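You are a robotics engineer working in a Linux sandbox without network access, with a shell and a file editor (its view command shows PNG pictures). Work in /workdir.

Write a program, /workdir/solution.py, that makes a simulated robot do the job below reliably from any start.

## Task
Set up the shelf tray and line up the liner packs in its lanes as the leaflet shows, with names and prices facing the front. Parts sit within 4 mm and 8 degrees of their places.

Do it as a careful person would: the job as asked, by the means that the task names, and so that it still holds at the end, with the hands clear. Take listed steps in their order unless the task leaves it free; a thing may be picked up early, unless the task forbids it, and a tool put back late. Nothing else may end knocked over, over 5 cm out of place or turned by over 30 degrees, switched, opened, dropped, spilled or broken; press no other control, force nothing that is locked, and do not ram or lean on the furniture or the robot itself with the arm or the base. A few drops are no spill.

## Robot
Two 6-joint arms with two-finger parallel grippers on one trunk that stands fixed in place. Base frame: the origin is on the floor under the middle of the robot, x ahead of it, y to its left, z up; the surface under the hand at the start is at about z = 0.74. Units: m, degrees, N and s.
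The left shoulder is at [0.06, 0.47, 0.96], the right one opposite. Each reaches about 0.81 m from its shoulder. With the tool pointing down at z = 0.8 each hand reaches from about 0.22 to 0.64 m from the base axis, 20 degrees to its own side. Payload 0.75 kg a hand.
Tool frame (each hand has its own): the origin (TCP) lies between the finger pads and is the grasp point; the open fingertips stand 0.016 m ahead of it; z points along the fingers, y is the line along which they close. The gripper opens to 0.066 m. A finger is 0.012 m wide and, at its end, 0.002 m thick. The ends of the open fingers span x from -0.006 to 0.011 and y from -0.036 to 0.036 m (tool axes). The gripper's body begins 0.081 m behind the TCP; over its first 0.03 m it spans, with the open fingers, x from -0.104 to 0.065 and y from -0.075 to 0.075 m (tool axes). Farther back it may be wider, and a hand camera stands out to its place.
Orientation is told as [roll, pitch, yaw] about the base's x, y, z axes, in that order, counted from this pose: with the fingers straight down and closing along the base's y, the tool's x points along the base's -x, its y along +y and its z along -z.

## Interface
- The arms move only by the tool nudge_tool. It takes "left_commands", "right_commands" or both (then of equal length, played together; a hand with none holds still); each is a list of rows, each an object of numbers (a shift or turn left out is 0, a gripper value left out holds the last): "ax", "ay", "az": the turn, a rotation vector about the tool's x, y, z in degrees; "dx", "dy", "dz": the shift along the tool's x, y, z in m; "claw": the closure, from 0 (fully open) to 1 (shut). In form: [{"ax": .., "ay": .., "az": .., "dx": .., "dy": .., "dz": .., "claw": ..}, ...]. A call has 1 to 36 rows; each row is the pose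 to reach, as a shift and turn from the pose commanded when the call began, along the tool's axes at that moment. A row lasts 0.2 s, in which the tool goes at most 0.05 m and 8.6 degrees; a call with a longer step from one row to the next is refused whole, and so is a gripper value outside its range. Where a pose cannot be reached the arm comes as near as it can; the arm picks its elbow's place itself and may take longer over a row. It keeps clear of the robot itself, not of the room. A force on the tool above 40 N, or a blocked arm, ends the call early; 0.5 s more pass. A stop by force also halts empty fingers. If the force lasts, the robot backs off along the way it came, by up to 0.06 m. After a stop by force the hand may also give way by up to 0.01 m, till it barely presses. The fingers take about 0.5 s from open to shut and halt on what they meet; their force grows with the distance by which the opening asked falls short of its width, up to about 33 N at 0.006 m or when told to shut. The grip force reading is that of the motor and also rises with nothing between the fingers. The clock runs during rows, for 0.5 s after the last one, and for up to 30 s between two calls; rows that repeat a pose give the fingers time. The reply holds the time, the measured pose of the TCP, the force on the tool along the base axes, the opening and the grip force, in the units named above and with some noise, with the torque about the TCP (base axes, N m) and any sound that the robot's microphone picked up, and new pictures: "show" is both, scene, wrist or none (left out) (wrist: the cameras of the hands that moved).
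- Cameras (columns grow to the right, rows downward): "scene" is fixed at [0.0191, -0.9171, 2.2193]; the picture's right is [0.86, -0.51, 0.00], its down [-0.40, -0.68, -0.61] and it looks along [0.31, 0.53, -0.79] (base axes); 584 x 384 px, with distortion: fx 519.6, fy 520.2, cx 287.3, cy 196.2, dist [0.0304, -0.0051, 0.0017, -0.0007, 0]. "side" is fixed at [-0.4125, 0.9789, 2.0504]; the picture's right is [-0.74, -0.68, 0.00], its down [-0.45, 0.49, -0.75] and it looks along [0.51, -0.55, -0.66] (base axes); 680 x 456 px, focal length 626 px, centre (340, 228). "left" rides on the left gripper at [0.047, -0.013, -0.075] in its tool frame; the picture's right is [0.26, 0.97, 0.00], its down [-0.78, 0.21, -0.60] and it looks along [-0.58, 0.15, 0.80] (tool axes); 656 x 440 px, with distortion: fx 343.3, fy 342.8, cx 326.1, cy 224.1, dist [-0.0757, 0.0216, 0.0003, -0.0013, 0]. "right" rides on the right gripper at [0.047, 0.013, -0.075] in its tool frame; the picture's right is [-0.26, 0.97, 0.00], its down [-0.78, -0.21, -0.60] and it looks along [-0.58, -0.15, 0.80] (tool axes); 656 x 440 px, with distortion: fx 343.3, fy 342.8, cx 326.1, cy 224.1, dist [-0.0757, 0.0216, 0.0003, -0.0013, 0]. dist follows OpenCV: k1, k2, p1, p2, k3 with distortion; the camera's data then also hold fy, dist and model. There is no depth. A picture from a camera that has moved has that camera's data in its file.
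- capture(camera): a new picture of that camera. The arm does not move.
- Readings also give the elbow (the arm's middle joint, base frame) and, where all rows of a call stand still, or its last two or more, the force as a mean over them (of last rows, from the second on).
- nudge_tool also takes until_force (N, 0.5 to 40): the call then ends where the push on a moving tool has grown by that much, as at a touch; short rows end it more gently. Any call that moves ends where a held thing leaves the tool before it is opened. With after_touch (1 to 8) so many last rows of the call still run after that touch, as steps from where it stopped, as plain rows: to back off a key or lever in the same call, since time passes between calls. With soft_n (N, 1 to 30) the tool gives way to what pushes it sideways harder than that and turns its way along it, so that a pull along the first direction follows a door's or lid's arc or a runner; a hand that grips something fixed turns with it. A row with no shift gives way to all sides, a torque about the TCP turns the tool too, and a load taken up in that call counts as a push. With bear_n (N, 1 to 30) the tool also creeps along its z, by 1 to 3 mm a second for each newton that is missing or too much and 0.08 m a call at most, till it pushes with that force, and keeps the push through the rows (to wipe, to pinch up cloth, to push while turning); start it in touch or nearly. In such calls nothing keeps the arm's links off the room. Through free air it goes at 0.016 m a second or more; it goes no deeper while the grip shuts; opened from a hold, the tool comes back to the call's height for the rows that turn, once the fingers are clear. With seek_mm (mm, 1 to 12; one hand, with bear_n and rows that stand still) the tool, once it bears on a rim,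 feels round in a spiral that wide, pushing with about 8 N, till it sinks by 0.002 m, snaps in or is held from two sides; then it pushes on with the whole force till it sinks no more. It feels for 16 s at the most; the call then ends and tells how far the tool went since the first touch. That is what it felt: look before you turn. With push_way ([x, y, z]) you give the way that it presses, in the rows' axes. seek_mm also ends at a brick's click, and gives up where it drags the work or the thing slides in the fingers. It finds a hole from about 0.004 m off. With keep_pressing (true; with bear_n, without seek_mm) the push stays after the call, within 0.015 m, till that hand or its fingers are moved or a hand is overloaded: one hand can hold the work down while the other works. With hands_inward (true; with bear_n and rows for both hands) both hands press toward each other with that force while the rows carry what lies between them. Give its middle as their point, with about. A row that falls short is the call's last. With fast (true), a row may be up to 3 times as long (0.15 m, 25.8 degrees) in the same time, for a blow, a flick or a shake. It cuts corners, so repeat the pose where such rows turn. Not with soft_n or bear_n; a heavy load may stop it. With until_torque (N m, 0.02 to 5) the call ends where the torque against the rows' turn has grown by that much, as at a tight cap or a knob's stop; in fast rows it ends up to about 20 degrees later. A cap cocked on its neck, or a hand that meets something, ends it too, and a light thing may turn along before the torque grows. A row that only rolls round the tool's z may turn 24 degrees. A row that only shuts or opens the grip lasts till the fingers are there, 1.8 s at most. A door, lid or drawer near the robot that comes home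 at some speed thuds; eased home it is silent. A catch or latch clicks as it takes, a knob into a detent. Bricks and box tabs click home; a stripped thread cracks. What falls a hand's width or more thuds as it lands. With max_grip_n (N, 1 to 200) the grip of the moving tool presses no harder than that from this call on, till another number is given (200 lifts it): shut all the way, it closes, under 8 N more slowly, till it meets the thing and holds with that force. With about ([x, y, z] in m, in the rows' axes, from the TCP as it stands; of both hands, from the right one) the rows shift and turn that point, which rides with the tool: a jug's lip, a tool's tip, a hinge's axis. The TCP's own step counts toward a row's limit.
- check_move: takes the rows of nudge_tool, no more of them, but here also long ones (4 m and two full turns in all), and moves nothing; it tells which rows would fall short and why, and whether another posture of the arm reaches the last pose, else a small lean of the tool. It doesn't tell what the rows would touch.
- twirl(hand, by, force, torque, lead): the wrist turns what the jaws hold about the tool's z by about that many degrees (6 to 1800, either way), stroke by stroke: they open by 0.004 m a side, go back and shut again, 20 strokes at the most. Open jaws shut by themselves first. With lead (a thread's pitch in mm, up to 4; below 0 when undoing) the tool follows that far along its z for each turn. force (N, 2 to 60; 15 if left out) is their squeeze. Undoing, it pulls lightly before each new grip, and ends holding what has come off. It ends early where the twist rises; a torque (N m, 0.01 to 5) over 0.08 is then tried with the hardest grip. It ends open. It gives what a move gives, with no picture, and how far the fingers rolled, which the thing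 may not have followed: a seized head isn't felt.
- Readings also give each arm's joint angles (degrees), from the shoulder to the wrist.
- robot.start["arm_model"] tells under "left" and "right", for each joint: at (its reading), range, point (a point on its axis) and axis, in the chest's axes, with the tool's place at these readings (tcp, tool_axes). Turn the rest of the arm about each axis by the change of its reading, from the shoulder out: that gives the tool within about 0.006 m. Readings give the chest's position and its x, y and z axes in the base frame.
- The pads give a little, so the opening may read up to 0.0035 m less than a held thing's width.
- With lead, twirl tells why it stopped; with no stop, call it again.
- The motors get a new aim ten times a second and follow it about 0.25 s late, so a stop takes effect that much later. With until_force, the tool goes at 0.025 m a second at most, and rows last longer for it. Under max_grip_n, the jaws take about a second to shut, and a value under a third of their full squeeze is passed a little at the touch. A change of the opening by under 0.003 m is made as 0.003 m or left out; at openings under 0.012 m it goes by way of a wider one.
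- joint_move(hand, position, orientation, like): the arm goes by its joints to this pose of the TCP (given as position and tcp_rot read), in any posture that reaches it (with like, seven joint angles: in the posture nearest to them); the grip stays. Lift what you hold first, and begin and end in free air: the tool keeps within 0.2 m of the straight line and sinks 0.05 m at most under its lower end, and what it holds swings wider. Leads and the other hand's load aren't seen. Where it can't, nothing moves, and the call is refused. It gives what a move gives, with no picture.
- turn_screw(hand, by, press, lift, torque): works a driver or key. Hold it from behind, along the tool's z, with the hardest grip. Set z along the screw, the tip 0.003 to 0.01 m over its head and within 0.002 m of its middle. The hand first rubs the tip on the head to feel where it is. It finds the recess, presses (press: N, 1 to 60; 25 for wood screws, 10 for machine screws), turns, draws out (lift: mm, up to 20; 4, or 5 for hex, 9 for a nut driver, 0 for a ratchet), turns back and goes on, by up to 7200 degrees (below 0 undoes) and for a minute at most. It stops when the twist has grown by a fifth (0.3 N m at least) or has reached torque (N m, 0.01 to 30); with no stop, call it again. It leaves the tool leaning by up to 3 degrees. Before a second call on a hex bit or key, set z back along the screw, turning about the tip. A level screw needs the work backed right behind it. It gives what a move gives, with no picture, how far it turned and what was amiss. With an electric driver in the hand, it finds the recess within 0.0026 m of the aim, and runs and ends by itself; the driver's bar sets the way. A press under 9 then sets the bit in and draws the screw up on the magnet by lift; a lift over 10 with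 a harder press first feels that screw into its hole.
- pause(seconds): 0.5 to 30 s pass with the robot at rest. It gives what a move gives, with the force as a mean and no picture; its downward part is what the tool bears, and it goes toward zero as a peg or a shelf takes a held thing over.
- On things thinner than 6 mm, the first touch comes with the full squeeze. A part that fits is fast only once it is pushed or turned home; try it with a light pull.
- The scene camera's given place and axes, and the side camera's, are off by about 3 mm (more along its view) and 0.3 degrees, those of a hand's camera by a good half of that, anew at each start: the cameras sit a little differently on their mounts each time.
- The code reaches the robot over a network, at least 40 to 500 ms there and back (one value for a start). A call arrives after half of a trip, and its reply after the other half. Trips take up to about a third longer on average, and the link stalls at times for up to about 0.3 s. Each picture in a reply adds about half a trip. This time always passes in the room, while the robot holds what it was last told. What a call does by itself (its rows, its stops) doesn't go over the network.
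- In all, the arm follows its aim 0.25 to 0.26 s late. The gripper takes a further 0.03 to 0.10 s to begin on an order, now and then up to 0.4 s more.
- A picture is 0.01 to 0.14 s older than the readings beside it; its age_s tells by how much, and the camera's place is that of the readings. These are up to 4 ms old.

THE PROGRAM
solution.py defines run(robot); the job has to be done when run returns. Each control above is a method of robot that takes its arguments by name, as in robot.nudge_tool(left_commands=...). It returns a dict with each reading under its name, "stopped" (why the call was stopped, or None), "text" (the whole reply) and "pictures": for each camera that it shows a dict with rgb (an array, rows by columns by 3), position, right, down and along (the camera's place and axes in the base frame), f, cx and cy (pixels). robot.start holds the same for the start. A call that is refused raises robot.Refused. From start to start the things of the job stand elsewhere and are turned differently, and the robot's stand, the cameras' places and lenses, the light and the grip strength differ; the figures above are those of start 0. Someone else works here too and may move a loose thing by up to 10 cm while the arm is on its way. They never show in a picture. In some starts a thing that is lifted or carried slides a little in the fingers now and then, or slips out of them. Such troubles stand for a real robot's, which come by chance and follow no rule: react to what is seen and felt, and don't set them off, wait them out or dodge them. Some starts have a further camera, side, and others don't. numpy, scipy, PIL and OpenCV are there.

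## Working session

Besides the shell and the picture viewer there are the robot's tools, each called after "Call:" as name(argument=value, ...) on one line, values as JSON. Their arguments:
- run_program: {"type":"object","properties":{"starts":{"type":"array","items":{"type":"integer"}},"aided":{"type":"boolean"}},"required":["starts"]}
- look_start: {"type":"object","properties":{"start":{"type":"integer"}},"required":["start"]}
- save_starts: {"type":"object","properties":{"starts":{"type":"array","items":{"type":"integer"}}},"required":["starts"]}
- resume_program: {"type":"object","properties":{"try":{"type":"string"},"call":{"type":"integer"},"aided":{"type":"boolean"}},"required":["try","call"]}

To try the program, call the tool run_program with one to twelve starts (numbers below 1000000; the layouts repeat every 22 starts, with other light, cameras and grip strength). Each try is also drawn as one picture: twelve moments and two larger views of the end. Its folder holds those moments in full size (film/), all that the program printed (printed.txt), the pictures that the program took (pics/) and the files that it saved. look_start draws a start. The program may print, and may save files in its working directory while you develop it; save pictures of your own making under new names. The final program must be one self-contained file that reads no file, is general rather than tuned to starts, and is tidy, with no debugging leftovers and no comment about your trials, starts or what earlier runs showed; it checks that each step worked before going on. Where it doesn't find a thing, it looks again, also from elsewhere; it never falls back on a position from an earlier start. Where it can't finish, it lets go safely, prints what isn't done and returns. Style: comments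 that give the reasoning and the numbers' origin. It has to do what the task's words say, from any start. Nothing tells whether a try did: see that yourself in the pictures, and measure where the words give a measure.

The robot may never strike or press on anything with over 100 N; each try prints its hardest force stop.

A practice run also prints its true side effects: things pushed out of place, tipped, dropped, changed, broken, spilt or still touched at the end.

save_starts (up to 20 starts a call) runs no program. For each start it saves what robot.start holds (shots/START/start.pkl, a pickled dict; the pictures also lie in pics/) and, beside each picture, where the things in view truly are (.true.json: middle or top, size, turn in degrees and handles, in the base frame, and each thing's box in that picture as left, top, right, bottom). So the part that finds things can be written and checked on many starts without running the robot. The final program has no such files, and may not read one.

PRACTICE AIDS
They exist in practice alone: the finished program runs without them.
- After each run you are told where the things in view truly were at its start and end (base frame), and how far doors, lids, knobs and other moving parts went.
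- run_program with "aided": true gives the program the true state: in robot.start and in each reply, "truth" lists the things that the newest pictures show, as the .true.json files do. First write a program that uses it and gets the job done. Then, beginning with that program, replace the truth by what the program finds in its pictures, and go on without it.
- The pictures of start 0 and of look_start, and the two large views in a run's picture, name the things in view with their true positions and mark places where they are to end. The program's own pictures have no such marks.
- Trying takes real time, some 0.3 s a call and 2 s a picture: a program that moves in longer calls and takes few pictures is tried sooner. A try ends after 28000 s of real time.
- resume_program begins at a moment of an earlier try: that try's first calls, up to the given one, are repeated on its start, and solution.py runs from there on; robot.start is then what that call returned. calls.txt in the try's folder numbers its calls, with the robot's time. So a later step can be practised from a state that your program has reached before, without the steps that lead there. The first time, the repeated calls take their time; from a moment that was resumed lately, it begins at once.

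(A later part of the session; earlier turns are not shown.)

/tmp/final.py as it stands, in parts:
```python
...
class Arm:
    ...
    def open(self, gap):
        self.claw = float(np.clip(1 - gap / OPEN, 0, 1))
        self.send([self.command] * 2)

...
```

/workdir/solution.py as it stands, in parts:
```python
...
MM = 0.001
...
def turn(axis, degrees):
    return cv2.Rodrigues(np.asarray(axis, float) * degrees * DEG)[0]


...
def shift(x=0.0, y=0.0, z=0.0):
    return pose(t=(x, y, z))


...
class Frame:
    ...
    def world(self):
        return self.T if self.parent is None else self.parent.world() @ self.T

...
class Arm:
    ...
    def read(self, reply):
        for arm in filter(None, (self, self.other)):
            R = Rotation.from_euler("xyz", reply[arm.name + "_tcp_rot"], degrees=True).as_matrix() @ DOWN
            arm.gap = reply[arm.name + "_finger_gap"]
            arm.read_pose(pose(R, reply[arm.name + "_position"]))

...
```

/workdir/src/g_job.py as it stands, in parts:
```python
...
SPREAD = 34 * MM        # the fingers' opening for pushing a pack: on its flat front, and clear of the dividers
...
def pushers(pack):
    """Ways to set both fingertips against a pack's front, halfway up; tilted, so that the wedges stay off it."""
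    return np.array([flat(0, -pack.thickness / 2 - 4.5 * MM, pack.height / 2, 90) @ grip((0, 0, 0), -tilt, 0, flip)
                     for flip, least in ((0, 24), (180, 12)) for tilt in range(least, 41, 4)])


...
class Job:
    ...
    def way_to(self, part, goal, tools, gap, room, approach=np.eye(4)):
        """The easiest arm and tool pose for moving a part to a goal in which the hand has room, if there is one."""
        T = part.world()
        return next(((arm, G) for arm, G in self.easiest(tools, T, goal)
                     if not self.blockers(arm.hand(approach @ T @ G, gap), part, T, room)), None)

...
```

```bash
cd /workdir && sed -n 1,480p src/g_job.py
```

```text
# ---------------------------------------------------------------- grips and places

PULL = 122 * MM         # brings the back slot within reach and leaves the tray's middle 45 mm inside the mat's edge
# The space over the mat and round it in which loose parts may stand, seen or not.
CROWD = Shape([(box((-270, 175), (-530, 530), (0, 66)), "film")], 1.0)
IN_STAND = spread((3, 2, 0.2), (2, 0.1, 1))
# A plate in the tray stands on its floor, in the slot or 6 mm beside it, or else has an end up on a rail.
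ON_FLOOR, ON_RAIL = spread((2, 3, 0.5), (4, 0.2, 0.7)), spread((2, 2, 5), (4, 4, 0.7))
# How far the fingers reach down a part: 20 mm as a rule, so that it stays in them if it slides a little. They are
# wedges, 2 mm thick plus 0.44 of the depth, and have 8 mm between packs, 14 behind the fence and 12 behind a ticket.
DEPTHS = {"back plate": 24 * MM, "fence": 14 * MM, "plain ticket": 14 * MM, "rose ticket": 14 * MM}
SHALLOW = 9 * MM
# How far below its place a part is aimed; the soft arm presses with about 1 N for each mm.
PRESS = {"back plate": 7 * MM, "divider": 7 * MM, "plain pack": 1.5 * MM, "rose pack": 1.5 * MM}
# How far the fingers open to let go: 4 mm at the crowded front, and 3 more for a pack, which springs back by that.
RELEASE = {"back plate": 11 * MM, "divider": 11 * MM, "plain pack": 6 * MM, "rose pack": 6 * MM}
STOP, ASIDE = 5, 8          # the costs of setting a part down on its way and of moving a neighbour, as for awkward grips
SPREAD = 34 * MM        # the fingers' opening for pushing a pack: on its flat front, and clear of the dividers
SNUG = 1.2 * MM         # not worth a push
BEYOND = 1.1 * MM       # a push is aimed past the place: the pack gives, and lags when the tray is pushed back
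FIRM, GENTLE = 200, 15      # N: the full squeeze for plates; less for the soft packs


def grip(point, tilt, lean=0, flip=0):
    """The tool with its fingertips at a point, closing along y; tilt turns it about y, lean about x."""
    return pose(turn(Y, tilt) @ turn(X, lean) @ turn(Z, flip) @ DOWN, point) @ shift(*-TIP)


def grips(part, shallow=False):
    """Ways to take a part by its faces, with their costs.

    The hand tilts along the part, and holds a plate off centre, where the reach needs it. For a pack that is out
    of reach otherwise, the hand also leans across it. A fallen pack is taken near its middle, from any side and
    across either of the two sizes that the hand spans, so that tilting the hand rolls it over.
    """
    if part.rest():
        found = [shift(z=part.height / 2) @ pose(R) @ grip((0, 0, 0), tilt, 0, flip) @ shift(z=-8 * MM)
                 for R, tilt, flip in itertools.product(RESTS[:2], range(0, 360, 5), (0, 180))]
        return np.array(found), np.zeros(len(found))
    depth = SHALLOW if shallow else DEPTHS.get(part.kind, 20 * MM)
    offsets = (-0.4, -0.3, -0.15, 0, 0.15, 0.3, 0.4) if part.length > 0.1 else (0,)
    leans = (0, -15, 15, -25, 25) if part.is_pack and not shallow else (0,)
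    found = []
    for offset, tilt, lean, flip in itertools.product(offsets, range(-60, 61, 6), leans, (0, 180)):
        height = part.height - depth - part.thickness / 2 * np.sin(abs(lean) * DEG)
        found.append((grip((offset * part.length, 0, height), tilt, lean, flip), 8 * offset ** 2 + abs(lean) / 4))
    return [np.array(column) for column in zip(*found)]


def pushers(pack):
    """Ways to set both fingertips against a pack's front, halfway up; tilted, so that the wedges stay off it."""
    return np.array([flat(0, -pack.thickness / 2 - 4.5 * MM, pack.height / 2, 90) @ grip((0, 0, 0), -tilt, 0, flip)
                     for flip, least in ((0, 24), (180, 12)) for tilt in range(least, 41, 4)])


def draggers(pack):
    """Ways to set both fingertips, side by side, on the domed face of a pack that is up."""
    R = RESTS[pack.rest()]
    top = shift(z=pack.height / 2) @ pose(R.T) @ shift(z=np.abs(R[2]) @ pack.size / 2 + 3 * MM)
    return np.array([top @ flat(0, 0, 0, 90 + yaw) @ grip((0, 0, 0), -tilt, 0, flip)
                     for yaw, tilt, flip in itertools.product(range(-40, 41, 20), range(0, 49, 8), (0, 180))])


class Place(Frame):
    """Where a part belongs in the tray, and the part that is meant for it."""

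    def __init__(self, tray, kind, x, y, yaw=-90):
        super().__init__(flat(x * MM, y * MM, FLOOR * MM, yaw), tray)
        self.kind, self.part = kind, None
        # A pack is set down ahead of its place, where the fingers have room, but 4 mm short of the fence's rail.
        self.entry = shift(y=-min(12, x - PACK_X[-1] + 6) * MM * kind.endswith("pack"))
        # The fence goes in leaning forward, as its slot allows, which keeps the rear finger off the packs.
        if kind == "fence":
            self.entry = pose(turn(X, 6), 3 * MM * Z)

    def poses(self, entry=np.eye(4)):
        """Unprinted plates go in either way round."""
        printed = self.kind.endswith(("pack", "ticket"))
        return [self.world() @ entry @ flat(0, 0, 0, yaw) for yaw in ((0,) if printed else (0, 180))]

    def offset(self, part):
        """Shift and turn from the place to a part, at the height of its middle."""
        up = shift(z=part.height / 2)
        return min((difference(T @ up, part.world() @ up) for T in self.poses()), key=lambda x: abs(x[5]))

    def filled(self, shift_mm=3.4, turn_deg=7):
        """Inside the 4 mm and 8 degrees asked for by what a picture may err."""
        if self.part is None:
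            return False
        x = self.offset(self.part)
        # A plate has to be in at both ends: on a rail an end stands 12 mm high, and beside one 6 mm to the side.
        raised, swung = np.abs(x[4:]) * self.part.length / 2
        return (np.linalg.norm(x[:2]) < shift_mm * MM and np.linalg.norm(x[3:]) < turn_deg * DEG
                and x[2] + raised < 5 * MM and (self.part.is_pack or swung < 2 * MM))

    def nearly_filled(self):
        """Whether a pack stands so near that it is lined up rather than lifted anew."""
        return self.kind.endswith("pack") and self.filled(25, 15)


def leaflet_steps(tray):
    """The places in the leaflet's order. Lanes fill from the back; the plain one is on the robot's left."""
    places = [Place(tray, "back plate", BACK_X, 0)]
    places += [Place(tray, "divider", (BACK_X + FENCE_X) / 2, y, 0) for y in (LANE, 0, -LANE)]
    lanes = (("plain", LANE / 2), ("rose", -LANE / 2))
    places += [Place(tray, name + " pack", x, y) for name, y in lanes for x in PACK_X]
    places += [Place(tray, "fence", FENCE_X, 0)]
    return places + [Place(tray, name + " ticket", TICKET_X, y) for name, y in lanes]


# Camera orientations to choose from: every direction from 42 degrees up, and every roll about it.
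AIM = unit(np.array([0, -0.17, 1]))     # the clearest part of the picture, just above the fingertips
SIGHTS = np.array([turn(Z, azimuth) @ turn(Y, 90 + elevation) @ turn(Z, roll) @ turn(X, -9.6)
                   for azimuth in range(0, 360, 20) for elevation in (84, 70, 56, 42) for roll in range(0, 360, 30)])


# ---------------------------------------------------------------- the job

class Job:
    def __init__(self, robot):
        self.robot = robot
        self.arms = [Arm(robot, "left"), Arm(robot, "right")]
        self.arms[0].other, self.arms[1].other = self.arms[::-1]
        self.tray = Frame(np.eye(4), None, tray_shape())
        self.mat = Frame(np.eye(4), self.tray, mat_shape())
        self.crowd = Frame(np.eye(4), self.mat, CROWD)
        self.parts, self.places = [], leaflet_steps(self.tray)
        self.home = None            # where the tray stood
        self.lost_at = None         # where a part was last known before it went missing
        self.searched = False       # whether it has been looked for since
        self.unseen = None          # a part that was let go and hasn't been measured since

    def things(self, but=None):
        """Everything that stands on the table."""
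        held = [arm.held for arm in self.arms]
        return [self.tray, self.mat] + [p for p in self.parts if p is not but and p not in held]

    def scene(self, arm):
        """Everything that an arm's camera may have in view."""
        return [self.tray, self.mat] + self.parts + arm.other.limbs()[:7]

    # ------------------------------------------------------------ going about

    def path(self, arm, goal):
        """A clear way in joint space: straight if possible, else bowed up and back by shoulder and elbow."""
        things, other = self.things() + [self.crowd], arm.other.limbs()

        def room(q):
            limbs = arm.limbs(q)
            return min(clearance(limbs, things, 12 * MM), clearance(limbs, other, 42 * MM) - 30 * MM)

        needed = min(room(arm.q), room(goal)) - 2 * MM
        for bow in ((0, 0), (-3, 0), (-6, 0), (-10, 0), (-15, 10), (-30, 25), (-45, 35), (-65, 45)):
            u = np.linspace(0, 1, int(max(np.abs(goal - arm.q).max() / 5, -bow[0] / 2)) + 3)[1:, None]
            u = (1 - np.cos(np.pi * u)) / 4 + u / 2         # eases in and out
            path = arm.q + (goal - arm.q) * u + np.sin(np.pi * u) * np.r_[0, bow, 0, 0, 0]
            path[:-1] = np.clip(path[:-1], LOW - 4, HIGH + 4)
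            if all(room(q) >= needed for q in path[:-1]):
                return path
        return None

    def travel(self, arm, goal):
        """Takes an arm over the parts to these joint angles. Ends early if what it holds slips out."""
        arm.rise()
        for _ in range(4):
            if not arm.command_known:
                arm.jump(arm.q - play(arm.side, arm.q)[0])
            path = self.path(arm, goal)
            if path is None and not self.parked(arm.other):
                self.park(arm.other)
                path = self.path(arm, goal)
            if path is None:
                break
            if arm.follow(path) or self.dropped(arm):
                return
        raise Stuck(f"the {arm.name} arm finds no way")

    def rest(self, arm):
        return solve(arm.side, pose(DOWN, (0.3, 0.5 * arm.side, 1.03)))

    def parked(self, arm):
        return np.abs(arm.q - self.rest(arm)).max() < 6

    def park(self, arm):
        if not self.parked(arm):
            self.travel(arm, self.rest(arm))

    def dropped(self, arm):
        """Notes it if the held part has left the fingers."""
        told = "left the tool" in (arm.stop or "")
        lost = arm.held is not None and (told or not arm.grips(arm.held.span(inv(arm.held.T))))
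        if lost:
            self.forget(arm.held)
        return lost

    def forget(self, part):
        self.lost_at, self.searched = np.r_[part.world()[:2, 3], MAT_TOP + 35 * MM], False
        self.parts.remove(part)
        for place in self.places:
            if place.part is part:
                place.part = None
        for arm in self.arms:
            if arm.held is part:
                arm.held = None

    # ------------------------------------------------------------ looking

    def viewpoint(self, arm, points, distance, dislike, avoid=(), keep_off=()):
        """Joint angles from which the camera sees most of the points; dislike rates the directions of sight."""
        rotations, farther = np.tile(SIGHTS, (3, 1, 1)), np.repeat((0, 0.3, 0.7), len(SIGHTS))
        sights = rotations @ AIM
        eyes = points.mean(0) - sights * distance * (1 + farther[:, None])
        tools = np.tile(np.eye(4), (len(eyes), 1, 1))
        tools[:, :3, :3], tools[:, :3, 3] = rotations, eyes
        tools = tools @ inv(arm.mount)
        cost = arm.strain(tools) + dislike(sights) + 1.4 * farther + np.abs(solve(arm.side, tools) - arm.q).max(1) / 300
        for eye in avoid:
            cost += 2 * np.exp(-((eyes - eye) ** 2).sum(1) / 0.07 ** 2)
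        rotations, eyes, tools, cost = (a[cost < np.inf] for a in (rotations, eyes, tools, cost))
        other = arm.other.limbs()[:7] + list(keep_off)
        seen = arm.lens.shows(arm.lens.pixels((points - eyes[:, None]) @ rotations))
        for k, point in enumerate(points):
            seen[:, k] &= cast(self.parts + other, point, eyes - point)[0] > 1
        for k in np.argsort(cost + 4 * (1 - seen.mean(1))):
            q = arm.joints(tools[k])
            limbs = arm.limbs(q)
            if (clearance(limbs, other + arm.other.limbs()[7:], 0.06) >= 0.06
                    and clearance(limbs, self.things() + [self.crowd], 0.03) >= 0.03):
                return q
        raise Stuck(f"the {arm.name} camera finds no viewpoint")

    def look(self, arm, *aim, **limits):
        if arm.claw:
            arm.open_to(OPEN)
        self.travel(arm, self.viewpoint(arm, *aim, **limits))
        return arm.view()

    def tray_points(self):
        """Places on the tray's rim and rails, whose outlines tell where it is."""
        return apply(self.tray.T, np.r_[box((-140, -70, 0, 70, 140), (-102, 102), (FLOOR,)),
                                        box((-140, -100, 120), (-50, 0, 50), (RAIL_TOP,))])

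    def locate_tray(self):
        """A first estimate from whichever camera shows the tray. From here on it defines where things are."""
        for arm in self.arms:
            arm.jump(self.rest(arm))
        for camera in ("scene", "side"):
            if camera in self.robot.start["pictures"]:
                if find_tray(View(self.robot.capture(camera=camera)["pictures"][camera]), self.tray, self.things()):
                    return
        for y, arm in itertools.product((0.1, -0.05), self.arms):
            arm.jump(solve(arm.side, pose(DOWN, (0.32, y * arm.side, 1.05))))
            found = find_tray(arm.view(), self.tray, self.things())
            arm.jump(self.rest(arm))
            if found:
                return
        raise Stuck("the tray isn't to be seen")

    def calibrate(self, arm):
        """The readings are off by up to 12 mm and 6 degrees; pictures of the tray from varied postures mend that."""
        self.park(arm.other)
        used, eyes = 0, []
        for batch in range(3):
            shots = []
            for k in range(6 if batch else 8):
                # Round the arm's side of the tray, steeply and flatly in turn.
                way = turn(Z, -arm.side * (0, 75, 30, 110)[k % 4]) @ turn(Y, (45, 80, 62)[k % 3]) @ X
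                self.travel(arm, self.viewpoint(arm, self.tray_points(), 0.25, lambda s: 8 * (1 - s @ way), avoid=eyes))
                shots.append((arm.picture(), arm.q))
                eyes.append(apply(arm.tool.T, arm.mount[:3, 3]))
            if used or arm.fit_mount([picture for picture, _ in shots]):
                used += sum(arm.learn(*shot, self.tray, self.scene(arm)) for shot in shots)
            if used >= 6:
                return
        raise Stuck(f"the {arm.name} camera doesn't make out the tray")

    def see_tray(self, view, arm):
        """Measures the tray. The farther off it is sought, the better the fit has to be, as its rails repeat."""
        expected, scene = self.tray.T, self.scene(arm)
        align_tray(view, self.tray, self.mat, scene[2:])
        for mm, degrees, least in ((1, 0.3, 0.62), (5, 1.5, 0.68), (40, 5, 0.76)):
            if Fit(view, [self.tray], scene, self.tray, spread((mm, mm, 0.4), (0.1, 0.1, degrees)), least).good:
                return True
        self.tray.T = expected
        return False

    def base_under(self, T):
        return self.tray if np.abs(apply(inv(self.tray.T), T[:3, 3])[:2] / (0.146, 0.102)).max() < 1 else self.mat

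    def measure(self, view, arm, part):
        """Moves a part to where a picture shows it. Returns whether it is there."""
        scene, in_tray = self.scene(arm), self.base_under(part.world()) is self.tray
        if part.is_pack and part is arm.held:       # its print tells where its top is, but hardly how it is tilted
            return not part.rest() and fit_print(view, part, scene, spread((2, 0.05, 2), 0.02)) > 0
        if part is arm.other.held:
            return self.measure_held(view, scene, part)
        part.level(support(scene, part.middle())[0])
        if part.is_pack and part.rest():
            return match_pack(view, part, scene, 10 * MM, 0.3)
        if part.is_pack:
            return fit_print(view, part, scene, ON_MAT) > 0
        return any(Fit(view, [part], scene, part, prior).good for prior in ((ON_FLOOR, ON_RAIL) if in_tray else (IN_STAND,)))

    def measure_held(self, view, scene, plate):
        """A held plate can slide along the fingers and swing about the line between them."""
        for k in range(4):
            start = plate.T
            x, y, z = apply(inv(pose(start[:3, :3], TIP - 4 * MM * Z)), start[:3, 3])
            lever = np.eye(6)
            lever[:3, 3:] = [[0, z, -y], [-z, 0, x], [y, -x, 0]]
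            for slide, swing in ((2, 2), (6, 10)):
                plate.T = start
                fit = Fit(view, [plate], scene, plate, lever @ spread((slide, 1.2, slide), (1.2, swing, 0.5)) @ lever.T)
                # In an oblique view a long slide looks much like a shift across the fingers, which can't be.
                if fit.good and abs(fit.moved[1]) < 2.5 * MM:
                    break
            if not fit.good or np.linalg.norm(fit.moved[:3]) < 2 * MM:      # else the prior may have held it back
                break
        return k > 0 or fit.good

    def views_of(self, arm, part, keep_off=()):
        """Pictures of a part from up to three viewpoints that suit it; with the tray, if it is in or over that."""
        heights = (1,) if part.is_pack else (0.3, 1)
        marks = box((-0.5, -0.4, -0.2, 0, 0.2, 0.4, 0.5), (-0.4, 0.4), heights) * part.size / MM
        points, distance, eyes = apply(part.world(), marks), 0.18 + part.length / 3, []
        in_tray = self.base_under(part.world()) is self.tray
        if in_tray:
            points, distance = np.r_[points, self.tray_points()], max(distance + 0.03, 0.26)

        def dislike(sights):
            # Packs from above. Until the fence is in the way, the tray's front shows truest from behind, where the
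            # lit bevels of its rails don't pass for its floor.
            if part.is_pack:
                behind = in_tray and not self.places[-3].part
                return (25 if part.rest() else 4) * (1 + sights[:, 2]) + 2 * behind * np.maximum(sights[:, 0], 0)
            # Plates obliquely, so that both face and line show: tickets from their printed side, and dividers in
            # the tray from the arm's own, so that the two cameras see opposite faces.
            across = sights @ part.world()[:3, 1]
            if part.kind == "divider" and in_tray:
                across = -arm.side * sights[:, 1]
            elif not part.kind.endswith("ticket"):
                across = np.abs(across)
            return 16 * (across - 0.45) ** 2 + 4 * (sights[:, 2] + 0.75) ** 2

        for _ in range(3):
            view = self.look(arm, points, distance, dislike, avoid=eyes, keep_off=keep_off)
            eyes.append(view.eye())
            yield view

    def check(self, arm, part, views=(), place=None):
        """Measures a part in these views or in new ones. A part that is in none of them is forgotten.

        A part in the tray is measured against the tray in the same picture, so that the arm's errors drop out.
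        As one picture can err, it counts as off a given place only if all views say so.
        """
        expected, found = part.T, None
        for view in itertools.chain(views, self.views_of(arm, part)):
            sure = part.parent is not self.tray or self.see_tray(view, arm)
            if (sure or found is None) and self.measure(view, arm, part):
                found = part.T
                if sure and (place is None or place.filled()):
                    break
            part.T = expected
        self.unseen = None
        if found is None:
            self.forget(part)
            return False
        part.T = found
        return True

    def missing(self):
        return [kind for kind in KINDS if sum(p.kind == kind for p in self.parts) < sum(p.kind == kind for p in self.places)]

    def survey(self):
        """Looks over the mat and the table round it until all parts are known; first where one went missing."""
        beside = [(x, y * side) for x, y in ((10, 250), (60, 320), (-70, 300), (60, 200)) for side in (1, -1)]
        around = [(x, y) for x in (-200, -50, 100) for y in (-440, -300, -150, 0, 150, 300, 440)]
        spots = [apply(self.mat.world(), np.array([x, y, 35]) * MM) for x, y in beside + around]
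        if self.lost_at is not None:
            spots = [self.lost_at] * 2 + sorted(spots, key=lambda s: np.linalg.norm(s - self.lost_at))
        # Things on the table match a pack's face by up to 0.4 and a pack's bare end by as little, so the first
        # round for packs takes only what is sure.
        for packs, least in ((True, 0.45), (True, 0.33), (False, None)):
            eyes = []
            for k in range(len(spots)):
                wanted = [kind for kind in self.missing() if kind.endswith("pack") == packs]
                if not wanted:
                    break
                alike = [p.middle() for p in self.parts if p.is_pack == packs]
                if k == len(beside) and alike and self.lost_at is None:     # the rest will be near their like
                    spots[k:] = sorted(spots[k:], key=lambda s: np.linalg.norm(s - np.mean(alike, 0)))
                spot = spots[k]
                arm = self.arms[bool(spot[1] < 0)]
                # Packs show best from above; plates obliquely, from the outside and from the robot's side in turn.
                way = -Z if packs else turn(Z, -arm.side * (55, 80, 15)[k // 2 % 3]) @ turn(Y, 56) @ X
                view = self.look(arm, spot + box((-110, 0, 110), (-70, 0, 70), (0,)), 0.25 if packs else 0.3,
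                                 lambda sights: 25 * (1 - sights @ way), avoid=eyes)
                eyes.append(view.eye())
                found = (self.new_packs(arm, view, spot, wanted, least) if packs
                         else find_plates(view, self.scene(arm), wanted))
                for part in found:
                    part.put(part.T, self.tray if self.base_under(part.T) is self.tray else None)
                    self.parts.append(part)
        self.searched = True

    def new_packs(self, arm, view, spot, wanted, least):
        """The packs in a view that aren't known yet. One that went missing may have fallen over."""
        found = [pack for pack in find_packs(view, self.things()[:2])
                 if all(np.linalg.norm((p.middle() - pack.middle())[:2]) > 0.04 for p in self.parts if p.is_pack)]
        if self.lost_at is None:
            return found
        rests = range(2 if found else 5)        # only top and front have the print, and both ends look alike
        hints = (Part(kind, shift(*spot)) for kind in wanted)
        hints = found or [pack for pack in hints if match_pack(view, pack, self.things(), 0.12, 0.27, rests)][:1]
        packs = []
        for pack in hints:      # only a look from right above tells which face is up
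            view = self.look(arm, pack.middle() + box((-45, 45), (-45, 45), (25,)), 0.17, lambda s: 25 * (1 + s[:, 2]))
            scene = self.things() + packs
            if match_pack(view, pack, scene, 0.02, least, rests) or found and fit_print(view, pack, scene, ON_MAT, 0.9):
                packs.append(pack)
        return packs

    # ------------------------------------------------------------ planning

    def blockers(self, hand, part, T, room=-2 * MM):
        """What is in the way of a hand round a part at T. The fingertips need this room, or may brush a neighbour."""
        found = [thing for thing in self.things(but=part) if clearance(hand[:2], [thing], 2 * MM) <= room
                 or clearance(hand[2:4], [thing], 4 * MM) < 4 * MM or clearance(hand[4:], [thing], 6 * MM) < 6 * MM]
        return found + [part] * int(clearance(hand[4:], [Frame(T, None, part.shape)], 6 * MM) < 6 * MM)

    def hand_at(self, arm, part, T, G):
        """The hand round a part at T, with the least opening that will do; one that leans opens wide."""
        return arm.hand(T @ G, OPEN if abs((T @ G)[2, 1]) > 0.2 else part.span(G) + 3 * MM)

    def effort(self, arm, tools):
        """The cost of working at these tool poses, with the lift from there. An upright hand is best."""
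        tilt = np.arccos(np.clip(-tools[..., 2, 2], -1, 1)) / DEG
        grazing = np.maximum(-tools[..., 2, 0], 0)      # with its side of the hand down, the camera sees little
        cost = arm.strain(tools) + arm.strain(shift(z=LIFT) @ tools) + (tilt / 50) ** 2 + 1.5 * grazing
        return np.where(tilt < 66, cost, np.inf)

    def easiest(self, G, start, goal):
        """The arms and grips that reach a thing at both poses, the easiest first."""
        cost = np.array([self.effort(arm, start @ G) + self.effort(arm, goal @ G) for arm in self.arms])
        order = zip(*np.unravel_index(np.argsort(cost, None), cost.shape))
        return [(self.arms[i], G[k]) for i, k in order if cost[i, k] < np.inf]

    def free(self, part, poses, room, keep_off=()):
        """Those of the poses in which a pack would have that much room to other packs, or a plate to plates."""
        others = [p for p in self.parts if p is not part and p.is_pack == part.is_pack] + list(keep_off)
        return [T for T in poses if clearance([Frame(T, None, part.shape)], others) > room]

    def spots(self, pack, rests=(0,), keep_off=()):
        """Free places for a pack on the left of the mat, where no stands are."""
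        grid = itertools.product(range(-120, 61, 45), range(165, 391, 45), range(0, 360, 90), rests)
        poses = [pack.resting(self.mat.world() @ flat(x * MM, y * MM, 0, yaw), rest) for x, y, yaw, rest in grid]
        return self.free(pack, poses, 14 * MM, keep_off)

    def route(self, part, place, movable):
        """Plans a part's way to its place, with the stops where it may be set down to be taken anew."""
        if part.rest():     # a fallen pack is first stood up on the mat, if need be by way of an end
            return self.plan(part, self.spots(part), self.spots(part, {4, 5, part.rest()}), movable)
        if part.is_pack:
            lanes = [self.tray.T @ flat(-70 * MM, y * MM, FLOOR * MM, -90) for y in (LANE / 2, -LANE / 2)]
            stops = self.free(part, lanes, 5 * MM) + self.spots(part)
        else:
            slots = [T for p in self.places if p is not place and KINDS[p.kind][0] == KINDS[part.kind][0] for T in p.poses()]
            stops = self.free(part, slots, 1 * MM)
        return self.plan(part, place.poses(place.entry), stops, movable)

    def plan(self, part, goals, stops, movable):
        """The first leg of the cheapest way to a goal, over at most two stops: (cost, arm, grip, destination).

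        Movable packs may be in the hand's way at the start, at the cost of setting them aside.
        """
        G, cost = grips(part)
        poses = [part.world()] + goals + stops
        effort = np.array([[self.effort(arm, T @ G) + cost / 2 for arm in self.arms] for T in poses])
```

```bash
cd /workdir && sed -n 480,940p src/g_job.py
```

```text
        effort = np.array([[self.effort(arm, T @ G) + cost / 2 for arm in self.arms] for T in poses])
        checked = set()
        while True:
            # The cost of going on from each pose with no further leg, with one and with two.
            onward = [np.r_[np.inf, np.zeros(len(goals)), np.full(len(stops), np.inf)]]
            for _ in range(2):
                by_grip = (effort + onward[-1][:, None, None]).min(0)
                onward.append(np.minimum(onward[-1], np.r_[np.inf, (effort[1:] + by_grip).min((1, 2)) + STOP]))
            legs, a = [], 0
            while not 0 < a <= len(goals):
                total = effort[a] + effort + onward.pop()[:, None, None]
                b, i, k = np.unravel_index(total.argmin(), total.shape)
                if total[b, i, k] == np.inf:
                    return np.inf, None, None, None
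                legs.append((total[b, i, k], a, b, i, k))
                a = b
            # Room for the hand takes long to check, so that is only done along the best way, till one holds.
            new = {(p, k) for _, a, b, _, k in legs for p in (a, b)} - checked
            if not new:
                total, _, b, i, k = legs[0]
                return total, self.arms[i], G[k], poses[b]
            checked |= new
            for p, k in new:
                hand = self.hand_at(self.arms[0], part, poses[p], G[k])
                found = self.blockers(hand, part, poses[p])
                effort[p, :, k] += sum(ASIDE if p == 0 and thing in movable else np.inf for thing in found)
                packs = [thing for thing in self.parts if thing.is_pack and thing is not part and thing not in found]
                effort[p, :, k] += 0.5 * (2.5 - clearance(hand[:2], packs, 2.5 * MM) / MM)      # a brush shifts a pack

    def next_leg(self, place):
        """The next move toward filling a place: (part, arm, grip, destination). A pack in the way goes first.

        Where packs had to be dragged apart instead, there is none yet.
        """
        loose = [p for p in self.parts if p not in [other.part for other in self.places]]
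        choice = [place.part] if place.part else [p for p in loose if p.kind == place.kind]
        if not choice:
            self.searched = False
            raise Stuck(f"no {place.kind} is to be seen")
        movable = [p for p in loose if p.is_pack]
        while True:
            part, (cost, arm, G, goal) = min(((p, self.route(p, place, movable)) for p in choice), key=lambda o: o[1][0])
            if cost == np.inf:
                if any(self.make_room(p, loose) for p in choice if p.is_pack):
                    return None
                for doubted in loose:       # it, or a pack that seems in the way, may have been seen wrongly
                    if doubted.is_pack or doubted in choice:
                        self.forget(doubted)
                raise Stuck(f"the {place.kind} is out of reach")
            hand = self.hand_at(arm, part, part.world(), G)
            found = self.blockers(hand, part, part.world())
            if not found:
                place.part = part
                return part, arm, G, goal
            for pack in found:
                cost, arm, G, goal = self.plan(pack, self.spots(pack, {pack.rest()}, hand), [], [])
                if cost < np.inf:
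                    return pack, arm, G, goal
            movable = [p for p in movable if p not in found]

    # ------------------------------------------------------------ moving the tray

    def drag_tray(self, goal, handles, squeeze):
        """Slides the tray to a pose with the hand at one of these tool poses (tray frame), watched by the other."""
        start = self.tray.T
        arm, handle = next(((arm, G) for arm, G in self.easiest(handles, start, goal)
                            if clearance(arm.hand(start @ G, 0.03)[2:], self.things(), 4 * MM) >= 4 * MM), (None, None))
        if arm is None:
            raise Stuck("the tray is out of reach")
        G = handle
        self.park(arm.other)
        arm.open_to(24 * MM if squeeze else OPEN)
        self.travel(arm, arm.joints(shift(z=LIFT) @ start @ G))
        swept = arm.limbs(arm.joints(start @ G)) + arm.limbs(arm.joints(goal @ G))
        self.check_tray(arm.other, swept)
        beside = self.tray.T @ shift(0 if squeeze else -8 * MM) @ G
        arm.settle(shift(z=0.02) @ beside, TIP[None], 1 * MM)
        if arm.settle(beside, TIP[None], 1.5 * MM, pace=8 * MM):
            if squeeze:
                arm.shut(FIRM)
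            # The pushing hand can't take back an overshoot, so it covers ever less of what is left, with a look between.
            # The last leg is still 13 mm: over a few millimetres the tray sticks until the soft arm lets it jump.
            for short in (0, 0) if squeeze else (0.06, 0.028, 0.013, 0, 0, 0):
                left = difference(self.tray.T, goal)
                if np.linalg.norm(left[:2]) > 4 * MM if squeeze else left[0] > short + 2.5 * MM:
                    if not self.drag(arm, goal @ shift(-short), G):
                        break
                    self.check_tray(arm.other, swept, again=True)
                    G = inv(self.tray.T) @ arm.tool.T
                    G[2, 3] = handle[2, 3]
            # Take the strain out of the arm before letting go.
            arm.drag = np.zeros(6)
            arm.send([arm.q - play(arm.side, arm.q)[0]] * 2)
        if squeeze:
            arm.open_to(24 * MM)
        else:
            arm.line(shift(-5 * MM) @ arm.tool.T)
        arm.lift(LIFT)
        self.check_tray(arm.other, swept, again=True)

    def drag(self, arm, goal, G):
        """Leads the tray with the tool at G in it. Its friction holds the soft joints back, which is made up for."""
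        start, way = self.tray.T, difference(self.tray.T, goal)
        legs = int(np.linalg.norm(way[:3]) / 0.025) + 1
        for share in np.arange(1, legs + 1) / legs:
            aim = start @ step(way * share) @ G
            if not arm.line(aim, pace=8 * MM, learn=False):
                break
            aim[2, 3] += np.clip(arm.tool.T[2, 3] - aim[2, 3], -3 * MM, 3 * MM)      # else the fingers bear on the mat
            arm.drag += np.clip(0.7 * (arm.q - arm.joints(aim)), -1.5, 1.5)
        T = arm.tool.T @ inv(G)
        self.tray.T = flat(*T[:2, 3], MAT_TOP, yaw_of(T))
        return not arm.stop

    def check_tray(self, arm, keep_off=(), again=False):
        """Measures the tray from up to three viewpoints; again, first from where the camera is."""
        eyes = []
        for k in range(-again, 3):
            view = arm.view() if k < 0 else self.look(arm, self.tray_points(), 0.27, lambda s: 3 * (1 + s[:, 2]),
                                                      avoid=eyes, keep_off=keep_off)
            if self.see_tray(view, arm):
                return
            eyes.append(view.eye())
        raise Stuck("the tray isn't to be seen")

    def pull_tray(self):
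        """No hand reaches the back slot where the tray stands, so it is drawn nearer by the middle divider's rails."""
        goal = self.home @ shift(-PULL)
        handles = np.array([grip((-0.1, 0, 9 * MM), tilt, 0, flip) for tilt in (-16, -22, -28) for flip in (0, 180)])
        for _ in range(3):
            if np.abs(difference(goal, self.tray.T) / (0.008, 0.012, 1, 1, 1, 5 * DEG)).max() < 1:
                return
            self.drag_tray(goal, handles, squeeze=True)
        raise Stuck("the tray doesn't come nearer")

    def push_tray(self):
        """Both open fingertips against the front rails push the tray back to where it stood, without turning it."""
        handles = np.array([grip((-0.149, 0, 8 * MM), tilt, 0, flip) for tilt in (-4, -8, -12, -16) for flip in (0, 180)])
        for near in (4, 4, 4, 10, 25):      # mm; the parts' places go with the tray, so near is good enough
            if difference(self.home, self.tray.T)[0] > -near * MM:
                return
            self.drag_tray(self.home, handles, squeeze=False)
        raise Stuck("the tray doesn't go back")

    # ------------------------------------------------------------ moving a part

    def grasp(self, arm, part, G):
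        """Closes the fingers on a part. Returns whether it is between them; if not, the hand is up again."""
        self.park(arm.other)
        if arm.claw:
            arm.open_to(OPEN)
        # Someone may have moved it meanwhile. From over the grip, the camera sees a pack well but a plate edge on.
        upright_pack = part.is_pack and not part.rest()
        if upright_pack:
            self.travel(arm, arm.joints(shift(z=LIFT) @ part.world() @ G))
        if not (upright_pack and self.measure(arm.view(), arm, part) or self.check(arm, part)):
            return False
        T, span = part.world() @ G, part.span(G)
        self.travel(arm, arm.joints(shift(z=LIFT) @ T))
        gaps = np.linspace(OPEN, span + 3 * MM, 4) if part.is_pack else (24 * MM, 14 * MM, 8 * MM)
        gap = next((gap for gap in gaps if not self.blockers(arm.hand(T, gap), part, part.world(), 1.5 * MM)), gaps[-1])
        arm.open_to(gap)
        top = apply(part.world(), part.shape.corners)[:, 2].max()
        over = shift(z=top + 10 * MM - apply(T, TIP)[2]) @ T
        there = arm.settle(over, TIP[None], np.clip((gap - span) / 4, 1 * MM, 2 * MM))
        if there and upright_pack and T[2, 0] > -0.35:       # unless the camera's view is grazing
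            there = self.measure(arm.view(), arm, part) and np.linalg.norm(difference(T, part.world() @ G)[:3]) < 5 * MM
        there = there and arm.settle(T, TIP[None], 1.5 * MM, pace=8 * MM)
        held = inv(arm.tool.T) @ part.world()
        if there:
            arm.shut(GENTLE if part.is_pack else FIRM)
        if not (there and arm.grips(span)):
            arm.open_to(gap)
            arm.rise()
            if part.rest() or there and part.is_pack:       # it is gone, or lies otherwise than it seemed
                self.forget(part)
            return False
        # The fingers turn the part's faces square to them and centre it, but tip a pack by only a fifth of their lean.
        face = np.abs(G[:3, 1]).argmax()
        normal = unit(G[face, :3] * (0.8, 1, 0.8))
        held = shift(*TIP) @ pose(turn(np.cross(held[:3, face], normal), 1 / DEG)) @ shift(*-TIP) @ held
        held[1, 3] += (TIP - apply(held, part.height / 2 * Z)) @ normal / normal[1]
        arm.origin = part.world()
        part.T, part.parent, part.shape, arm.held = held, arm.tool, SHAPES[part.kind, False], part
        return True

    def put(self, arm, part, goal):
        """Sets the held part down at a pose in the tray or on the mat, and lets go."""
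        base, watcher = self.base_under(goal), arm.other
        goal = Frame(inv(base.world()) @ goal, base)

        def tool(height, aside=(0, 0)):
            return shift(z=height) @ goal.world() @ shift(*aside) @ inv(part.T)

        def watched(views):
            """The other hand's camera measures the tray, and a held plate against it."""
            return any(self.see_tray(view, watcher) and self.measure(view, watcher, part) for view in views)

        # Pressing carries the soft arm outward. That helps a plate over its slot's near edge but jams it on the far one.
        inward = 1.2 * MM * unit(apply(inv(goal.world()), arm.shoulder)[:2]) * (not part.is_pack)
        low, aside = arm.limbs(arm.joints(tool(0)))[:7], inward
        for attempt in range(6):
            if not (attempt and arm.command_known):     # after a stop by force, the approach begins anew
                self.travel(arm, arm.joints(tool(LIFT)))
            if arm.held is None or self.dropped(arm):
                return
            if part.is_pack:
                view = arm.view()
                if base is self.tray and not self.see_tray(view, arm) and attempt:
                    self.check_tray(watcher, low)
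                self.measure(view, arm, part)
                arm.settle(tool(0.07), part.ends(), 1.5 * MM)
            else:
                arm.line(tool(0.035))
                watched(self.views_of(watcher, part, low))
            unpressed = part.T
            if arm.command_known:
                arm.settle(tool(0.017, aside), part.ends(), 0.7 * MM, pace=8 * MM)
            if arm.command_known:
                arm.line(tool(-PRESS.get(part.kind, 4 * MM), aside), pace=4 * MM, learn=False)
            if self.dropped(arm):
                return
            if not part.is_pack:
                watched([watcher.view()])
            # On a rail a plate would stand 12 mm high, and beside one 6 mm to the side.
            miss = arm.miss(tool(0), part.ends())
            across = miss @ goal.world()[:3, 1] * (not part.is_pack)
            # A pack that stops a little high time and again has slid down in the fingers.
            high = 16 * MM if part.is_pack and attempt > 1 else 7 * MM
            if np.abs(miss[:, 2]).max() < high and np.abs(across).max() < 3 * MM:
                return self.release(arm, part, goal.world())
            if not part.is_pack:        # the next aim is away from the end that stayed high and from the side it slid to
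                away = np.clip([(miss[1, 2] - miss[0, 2]) / 12, across.mean() / 3], -0.7 * MM, 0.7 * MM)
                aside = np.clip(aside - away, -2 * MM, 2 * MM)
            arm.line(tool(LIFT if part.is_pack else 0.03))
            part.T = unpressed      # pressing also bends the wrist, which looks like a turn in the fingers
        raise Stuck(f"the {part.kind} doesn't go down")

    def release(self, arm, part, T):
        """Lets go of a part that should now stand at T, and looks where it does."""
        arm.open_to(arm.gap + RELEASE.get(part.kind, 4 * MM))
        arm.held, self.unseen = None, part
        part.put(T, self.tray if self.base_under(T) is self.tray else None)
        arm.line(shift(z=0.024) @ arm.tool.T, pace=5 * MM, learn=False)
        arm.lift(LIFT - 0.024)
        arm.rise()
        if part.is_pack:
            self.check(arm, part)
            return
        place = next((p for p in self.places if p.part is part), None)
        self.check(arm.other, part, [arm.other.view()], place)
        # A divider has rails only at its ends. One end up on a rail and toward the camera can look as if it were in.
        if part.kind == "divider" and place and place.filled():
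            self.park(arm.other)
            self.check(arm, part, place=place)

    def push(self, place, arm, G):
        """Pushes a pack back into its place with both fingertips, which also square it."""
        part, back = place.part, shift(*-7 * MM * place.world()[:3, 1])
        touch = part.world() @ G
        self.park(arm.other)
        # A push can't be taken back. The first one stops well short and tells exactly where the fingers meet the pack.
        for short in (3 * MM, 0, 0):
            if place.offset(part)[1] > -short - SNUG:
                continue
            aim = place.world() @ shift(place.offset(part)[0], BEYOND - short)
            arm.open_to(SPREAD)
            self.travel(arm, arm.joints(shift(z=LIFT) @ back @ touch))
            arm.line(shift(z=0.04) @ back @ touch)
            if arm.settle(back @ touch, TIP[None], 1.5 * MM, pace=8 * MM):
                arm.line(touch, pace=4 * MM)
                arm.line(aim @ inv(part.world()) @ touch, pace=3 * MM)
                touch = arm.tool.T
                part.put(aim, self.tray)
                arm.line(back @ touch)
            arm.lift(LIFT)
            if not self.check(arm, part):
                return

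    def slide(self, part, goal, arm, G):
        """Shifts a pack in the tray by some millimetres, held by its top only: a deeper finger has no room."""
        way, goal = inv(part.world()) @ goal, Frame(inv(self.tray.T) @ goal, self.tray)
        if self.grasp(arm, part, G):
            # The way to go was measured against the tray; where it starts, the hand's own camera tells best.
            aim = goal.world().copy()
            if np.linalg.norm(difference(aim, arm.origin @ way)[:2]) < 5 * MM:
                aim[:2, 3] = (arm.origin @ way)[:2, 3]
            arm.settle(shift(z=1 * MM) @ aim @ inv(part.T), part.ends(), 0.7 * MM, pace=4 * MM)
            self.release(arm, part, part.world())

    def coax(self, part, goal, arm, G):
        """Drags a hemmed-in pack by pressing on its top with about 8 N. It follows the fingers only roughly."""
        self.park(arm.other)
        arm.open_to(SPREAD)
        self.travel(arm, arm.joints(shift(z=0.03) @ part.world() @ G))
        if arm.settle(shift(z=8 * MM) @ part.world() @ G, TIP[None], 1.5 * MM, pace=8 * MM):
            over = arm.tool.T
            # Pressing carries the soft arm outward, and the pack with it, by 2.5 mm.
            way = difference(over, shift(-2.5 * MM) @ goal @ inv(part.world()) @ over)
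            # One path down, across and up, since a new one would start from the reading and so ease the pressure.
            shares = (0, 0, 0, 0, 0.25, 0.5, 0.75, 1, 1, 1, 1, 1)
            depths = (5, 12, 16, 16, 16, 16, 16, 16, 16, 13, 10, 0)
            path = [shift(z=-depth * MM) @ over @ step(way * share) for share, depth in zip(shares, depths)]
            arm.follow(np.array([arm.joints(T) for T in path]), learn=False)
            part.put(part.world() @ step(difference(part.world(), goal) / 2), part.parent)
        arm.rise()
        self.check(arm, part)

    def way_to(self, part, goal, tools, gap, room, approach=np.eye(4)):
        """The easiest arm and tool pose for moving a part to a goal in which the hand has room, if there is one."""
        T = part.world()
        return next(((arm, G) for arm, G in self.easiest(tools, T, goal)
                     if not self.blockers(arm.hand(approach @ T @ G, gap), part, T, room)), None)

    def make_room(self, part, loose):
        """Packs that touch leave no room for a finger, so one is dragged away. Returns whether that was tried."""
        def room(pack, T):      # raised, so that the floor under it doesn't count
            raised = Frame(shift(z=10 * MM) @ T, None, pack.shape)
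            return clearance([raised], [self.tray] + self.things(but=pack)[2:], 15 * MM)

        packs = [part] + [p for p in loose if p.is_pack and p is not part and clearance([p], [part]) < 8 * MM]
        ways = [turn(Z, angle) @ X * 20 * MM for angle in sorted(range(-180, 180, 30), key=abs)[::-1]]     # nearer first
        moves = [(pack, shift(*way) @ pack.world()) for way in ways for pack in packs
                 if support(self.things(), pack.middle() + 1.5 * way) == support(self.things(), pack.middle())]
        for pack, goal in sorted(moves, key=lambda move: -room(*move)):
            if room(pack, goal) > room(pack, pack.world()) + 4 * MM:
                if dragger := self.way_to(pack, goal, draggers(pack), SPREAD, 0, shift(z=-3 * MM)):
                    self.coax(pack, goal, *dragger)
                    return True
        return False

    def line_up(self, place):
        """Brings a pack the last millimetres: sideways in the fingers where they have room, then back by pushing."""
        for enough in (1.8, 2.2, 2.6, 3):       # mm aside; less is asked each time, as every touch is also a risk
            if place.filled(enough + 0.4) or not place.nearly_filled():
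                return
            part = place.part
            aside, behind = place.offset(part)[:2]
            pusher = self.way_to(part, place.world(), pushers(part), SPREAD, 1.5 * MM, shift(*-7 * MM * part.world()[:3, 1]))
            goal = place.world() @ place.entry if pusher else place.world()
            if pusher and abs(aside) < enough * MM and behind < -SNUG:
                self.push(place, *pusher)
            elif holder := self.way_to(part, goal, grips(part, shallow=True)[0], part.thickness + 3 * MM, -1.5 * MM):
                self.slide(part, goal, *holder)
            elif dragger := self.way_to(part, goal, draggers(part), SPREAD, 0, shift(z=-3 * MM)):
                self.coax(part, goal, *dragger)
            for arm in self.arms:       # another try had better be in another pose
                arm.whim += 0.2

    def carry(self, part, arm, G, goal):
        """Picks a part up and sets it down at a pose."""
        goal = inv(self.tray.T) @ goal
        if self.grasp(arm, part, G):
            arm.line(shift(z=0.02) @ arm.tool.T, pace=6 * MM, learn=False)      # slowly out of the stand
            if not self.dropped(arm):
                arm.lift(LIFT - 0.02)
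            if not self.dropped(arm):
                self.put(arm, part, self.tray.T @ goal)
        else:
            for arm in self.arms:       # the next grip had better be another one
                arm.whim += 0.7

    def free_hands(self):
        """After a step that failed: sets down what is held, if need be right below, and lifts the hands."""
        for arm in self.arms:
            if arm.held and not self.dropped(arm):
                try:
                    self.put(arm, arm.held, arm.origin)
                except (Stuck, self.robot.Refused):
                    if arm.held:
                        arm.line(shift(z=MAT_TOP - arm.held.world()[2, 3]) @ arm.tool.T, pace=5 * MM, learn=False)
                        arm.open_to(min(arm.gap + 10 * MM, OPEN))
                        self.forget(arm.held)
            arm.rise()

    def insist(self, action, *arguments):
        """Does a step; if it gets stuck, frees the hands and tries it twice more, in other poses."""
        for whim in (0, 1.5, 4):
            for arm in self.arms:
                arm.whim = whim
            try:
                return action(*arguments)
            except (Stuck, self.robot.Refused) as error:
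                trouble = error
                self.free_hands()
        raise trouble

    def fill(self, place):
        """Brings a part to its place and sees that it sits there."""
        if place.part and place.part is self.unseen:        # the step got stuck after the release, before its look
            self.inspect([place])
        for _ in range(10):
            if place.filled():
                return
            if not self.searched:
                self.survey()
            if not place.nearly_filled() and (leg := self.next_leg(place)):
                self.carry(*leg)
            if place.nearly_filled():
                self.line_up(place)
                if place.filled(6):     # a near miss doesn't hold up the rest; the next look over comes back to it
                    return
        if not place.filled():
            raise Stuck(f"the {place.kind} doesn't come to sit in its place")

    def complete(self, places):
        """Fills places in their order, then looks them over, since a hand may have brushed what was in before."""
        for _ in range(4):
            for place in places:
                self.insist(self.fill, place)
            self.insist(self.inspect, places[4:])       # packs hide and hem in the back plate and the dividers
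            if all(place.filled() for place in places):
                return

    def inspect(self, places):
        """Measures the parts in these places anew."""
        arm = self.arms[bool(self.tray.T[1, 3] < 0)]
        self.park(arm.other)
        self.check_tray(arm)
        for place in places:
            if place.part:
                self.check(arm, place.part, place=place)

    def prepare(self):
        self.locate_tray()
        self.home = self.tray.T
        self.mat.put(self.tray.T @ shift(2 * MM))
        for arm in self.arms:
            self.insist(self.calibrate, arm)
        self.insist(self.survey)

    def assemble(self):
        self.prepare()
        self.insist(self.pull_tray)
        self.complete(self.places[:-3])
        # Going back shifts a pack by up to 1 mm and takes the rear ones out of reach, so a loose fit is mended first.
        loose = [place for place in self.places if place.nearly_filled() and not place.filled(2.7)]
        for place in loose:
            self.insist(self.line_up, place)
        if loose:
            self.complete(self.places[:-3])
        self.insist(self.push_tray)     # by its front rails, while these are still empty
        self.complete(self.places)


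def run(robot):
    job = Job(robot)
    try:
        job.assemble()
    except Exception as trouble:        # whatever the reason, the hands still have to let go safely
        print(f"Not finished: {trouble}.")
    try:
        job.free_hands()
        for arm in job.arms:
            job.park(arm)
    except (Stuck, robot.Refused) as trouble:
        print(f"The hands aren't back at rest: {trouble}.")
    open_places = [place.kind for place in job.places if not place.filled()]
    print(f"Not in place: {', '.join(open_places)}." if open_places else "All parts are in their places.")
```

```bash
cd /workdir && python3 - <<'E'
import re
f='src/g_job.py'
s=open(f).read()
a="""            pusher = self.way_to(part, place.world(), pushers(part), SPREAD, 1.5 * MM, shift(*-7 * MM * part.world()[:3, 1]))
"""
b="""            run_up = shift(*-7 * MM * part.world()[:3, 1])
            pusher = self.way_to(part, place.world(), pushers(part), SPREAD, 1.5 * MM, run_up)
"""
assert a in s
s=s.replace(a,b)
a="""        ways = [turn(Z, angle) @ X * 20 * MM for angle in sorted(range(-180, 180, 30), key=abs)[::-1]]     # nearer first
"""
b="""        # 20 mm make room for a finger. Of equally good ways, the one toward the robot is taken, for the reach.
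        ways = [turn(Z, angle) @ X * 20 * MM for angle in sorted(range(-180, 180, 30), key=abs)[::-1]]
"""
assert a in s
s=s.replace(a,b)
open(f,'w').write(s)
E
cat src/[a-z]_*.py > solution.py && python3 -c "import ast;ast.parse(open('solution.py').read())" && awk 'length > 125' solution.py | wc -l; python3 -m pyflakes solution.py 2>&1 | head; rm -rf old/src_052; cp -r src old/src_052; cp solution.py old/solution_052.py; sed -n 1,76p solution.py; md5sum solution.py
```

```text
0
python3.13: No module named pyflakes
"""Sets up the shelf tray and stocks its lanes as the leaflet shows.

The joint readings are off by more than the 4 mm asked for, so the hands' cameras do the measuring: models of
the tray and the parts are fitted to their pictures, first to calibrate the arms and then to judge each part
against the tray in the same picture. The tray is drawn nearer for the back plate, the dividers and the packs,
and is pushed back to where it stood before the fence and the tickets go in.
"""

import itertools

import cv2
import numpy as np
from scipy.optimize import least_squares
from scipy.spatial import ConvexHull
from scipy.spatial.transform import Rotation

# ---------------------------------------------------------------- poses (4 x 4 matrices, m)

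MM = 0.001
DEG = np.pi / 180
X, Y, Z = np.eye(3)
DOWN = np.diag([-1.0, 1.0, -1.0])       # the tool's axes at roll, pitch and yaw 0


def turn(axis, degrees):
    return cv2.Rodrigues(np.asarray(axis, float) * degrees * DEG)[0]


def rotvec(R):
    return Rotation.from_matrix(R).as_rotvec()


def pose(R=np.eye(3), t=(0, 0, 0)):
    T = np.eye(4)
    T[:3, :3], T[:3, 3] = R, t
    return T


def shift(x=0.0, y=0.0, z=0.0):
    return pose(t=(x, y, z))


def flat(x, y, z, yaw=0.0):
    return pose(turn(Z, yaw), (x, y, z))


def inv(T):
    return pose(T[:3, :3].T, -T[:3, :3].T @ T[:3, 3])


def apply(T, points):
    return np.asarray(points) @ T[:3, :3].T + T[:3, 3]


def step(x):
    """The pose for a shift x[:3] and a turn x[3:] (m, rad)."""
    return pose(turn(x[3:], 1 / DEG), x[:3])


def difference(A, B):
    """Shift and turn from A to B, in A's axes."""
    D = inv(A) @ B
    return np.r_[D[:3, 3], rotvec(D[:3, :3])]


def yaw_of(T):
    return np.arctan2(T[1, 0], T[0, 0]) / DEG


def unit(v):
    return v / np.linalg.norm(v, axis=-1, keepdims=True)


def spread(shift_mm, turn_deg):
    """The covariance of a pose from its standard deviations, each one number or one per axis."""
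    return np.diag(np.r_[np.ones(3) * shift_mm * MM, np.ones(3) * turn_deg * DEG] ** 2 + 1e-14)
63c93f1e9a420bed4fe0121b947e22e2  solution.py
```

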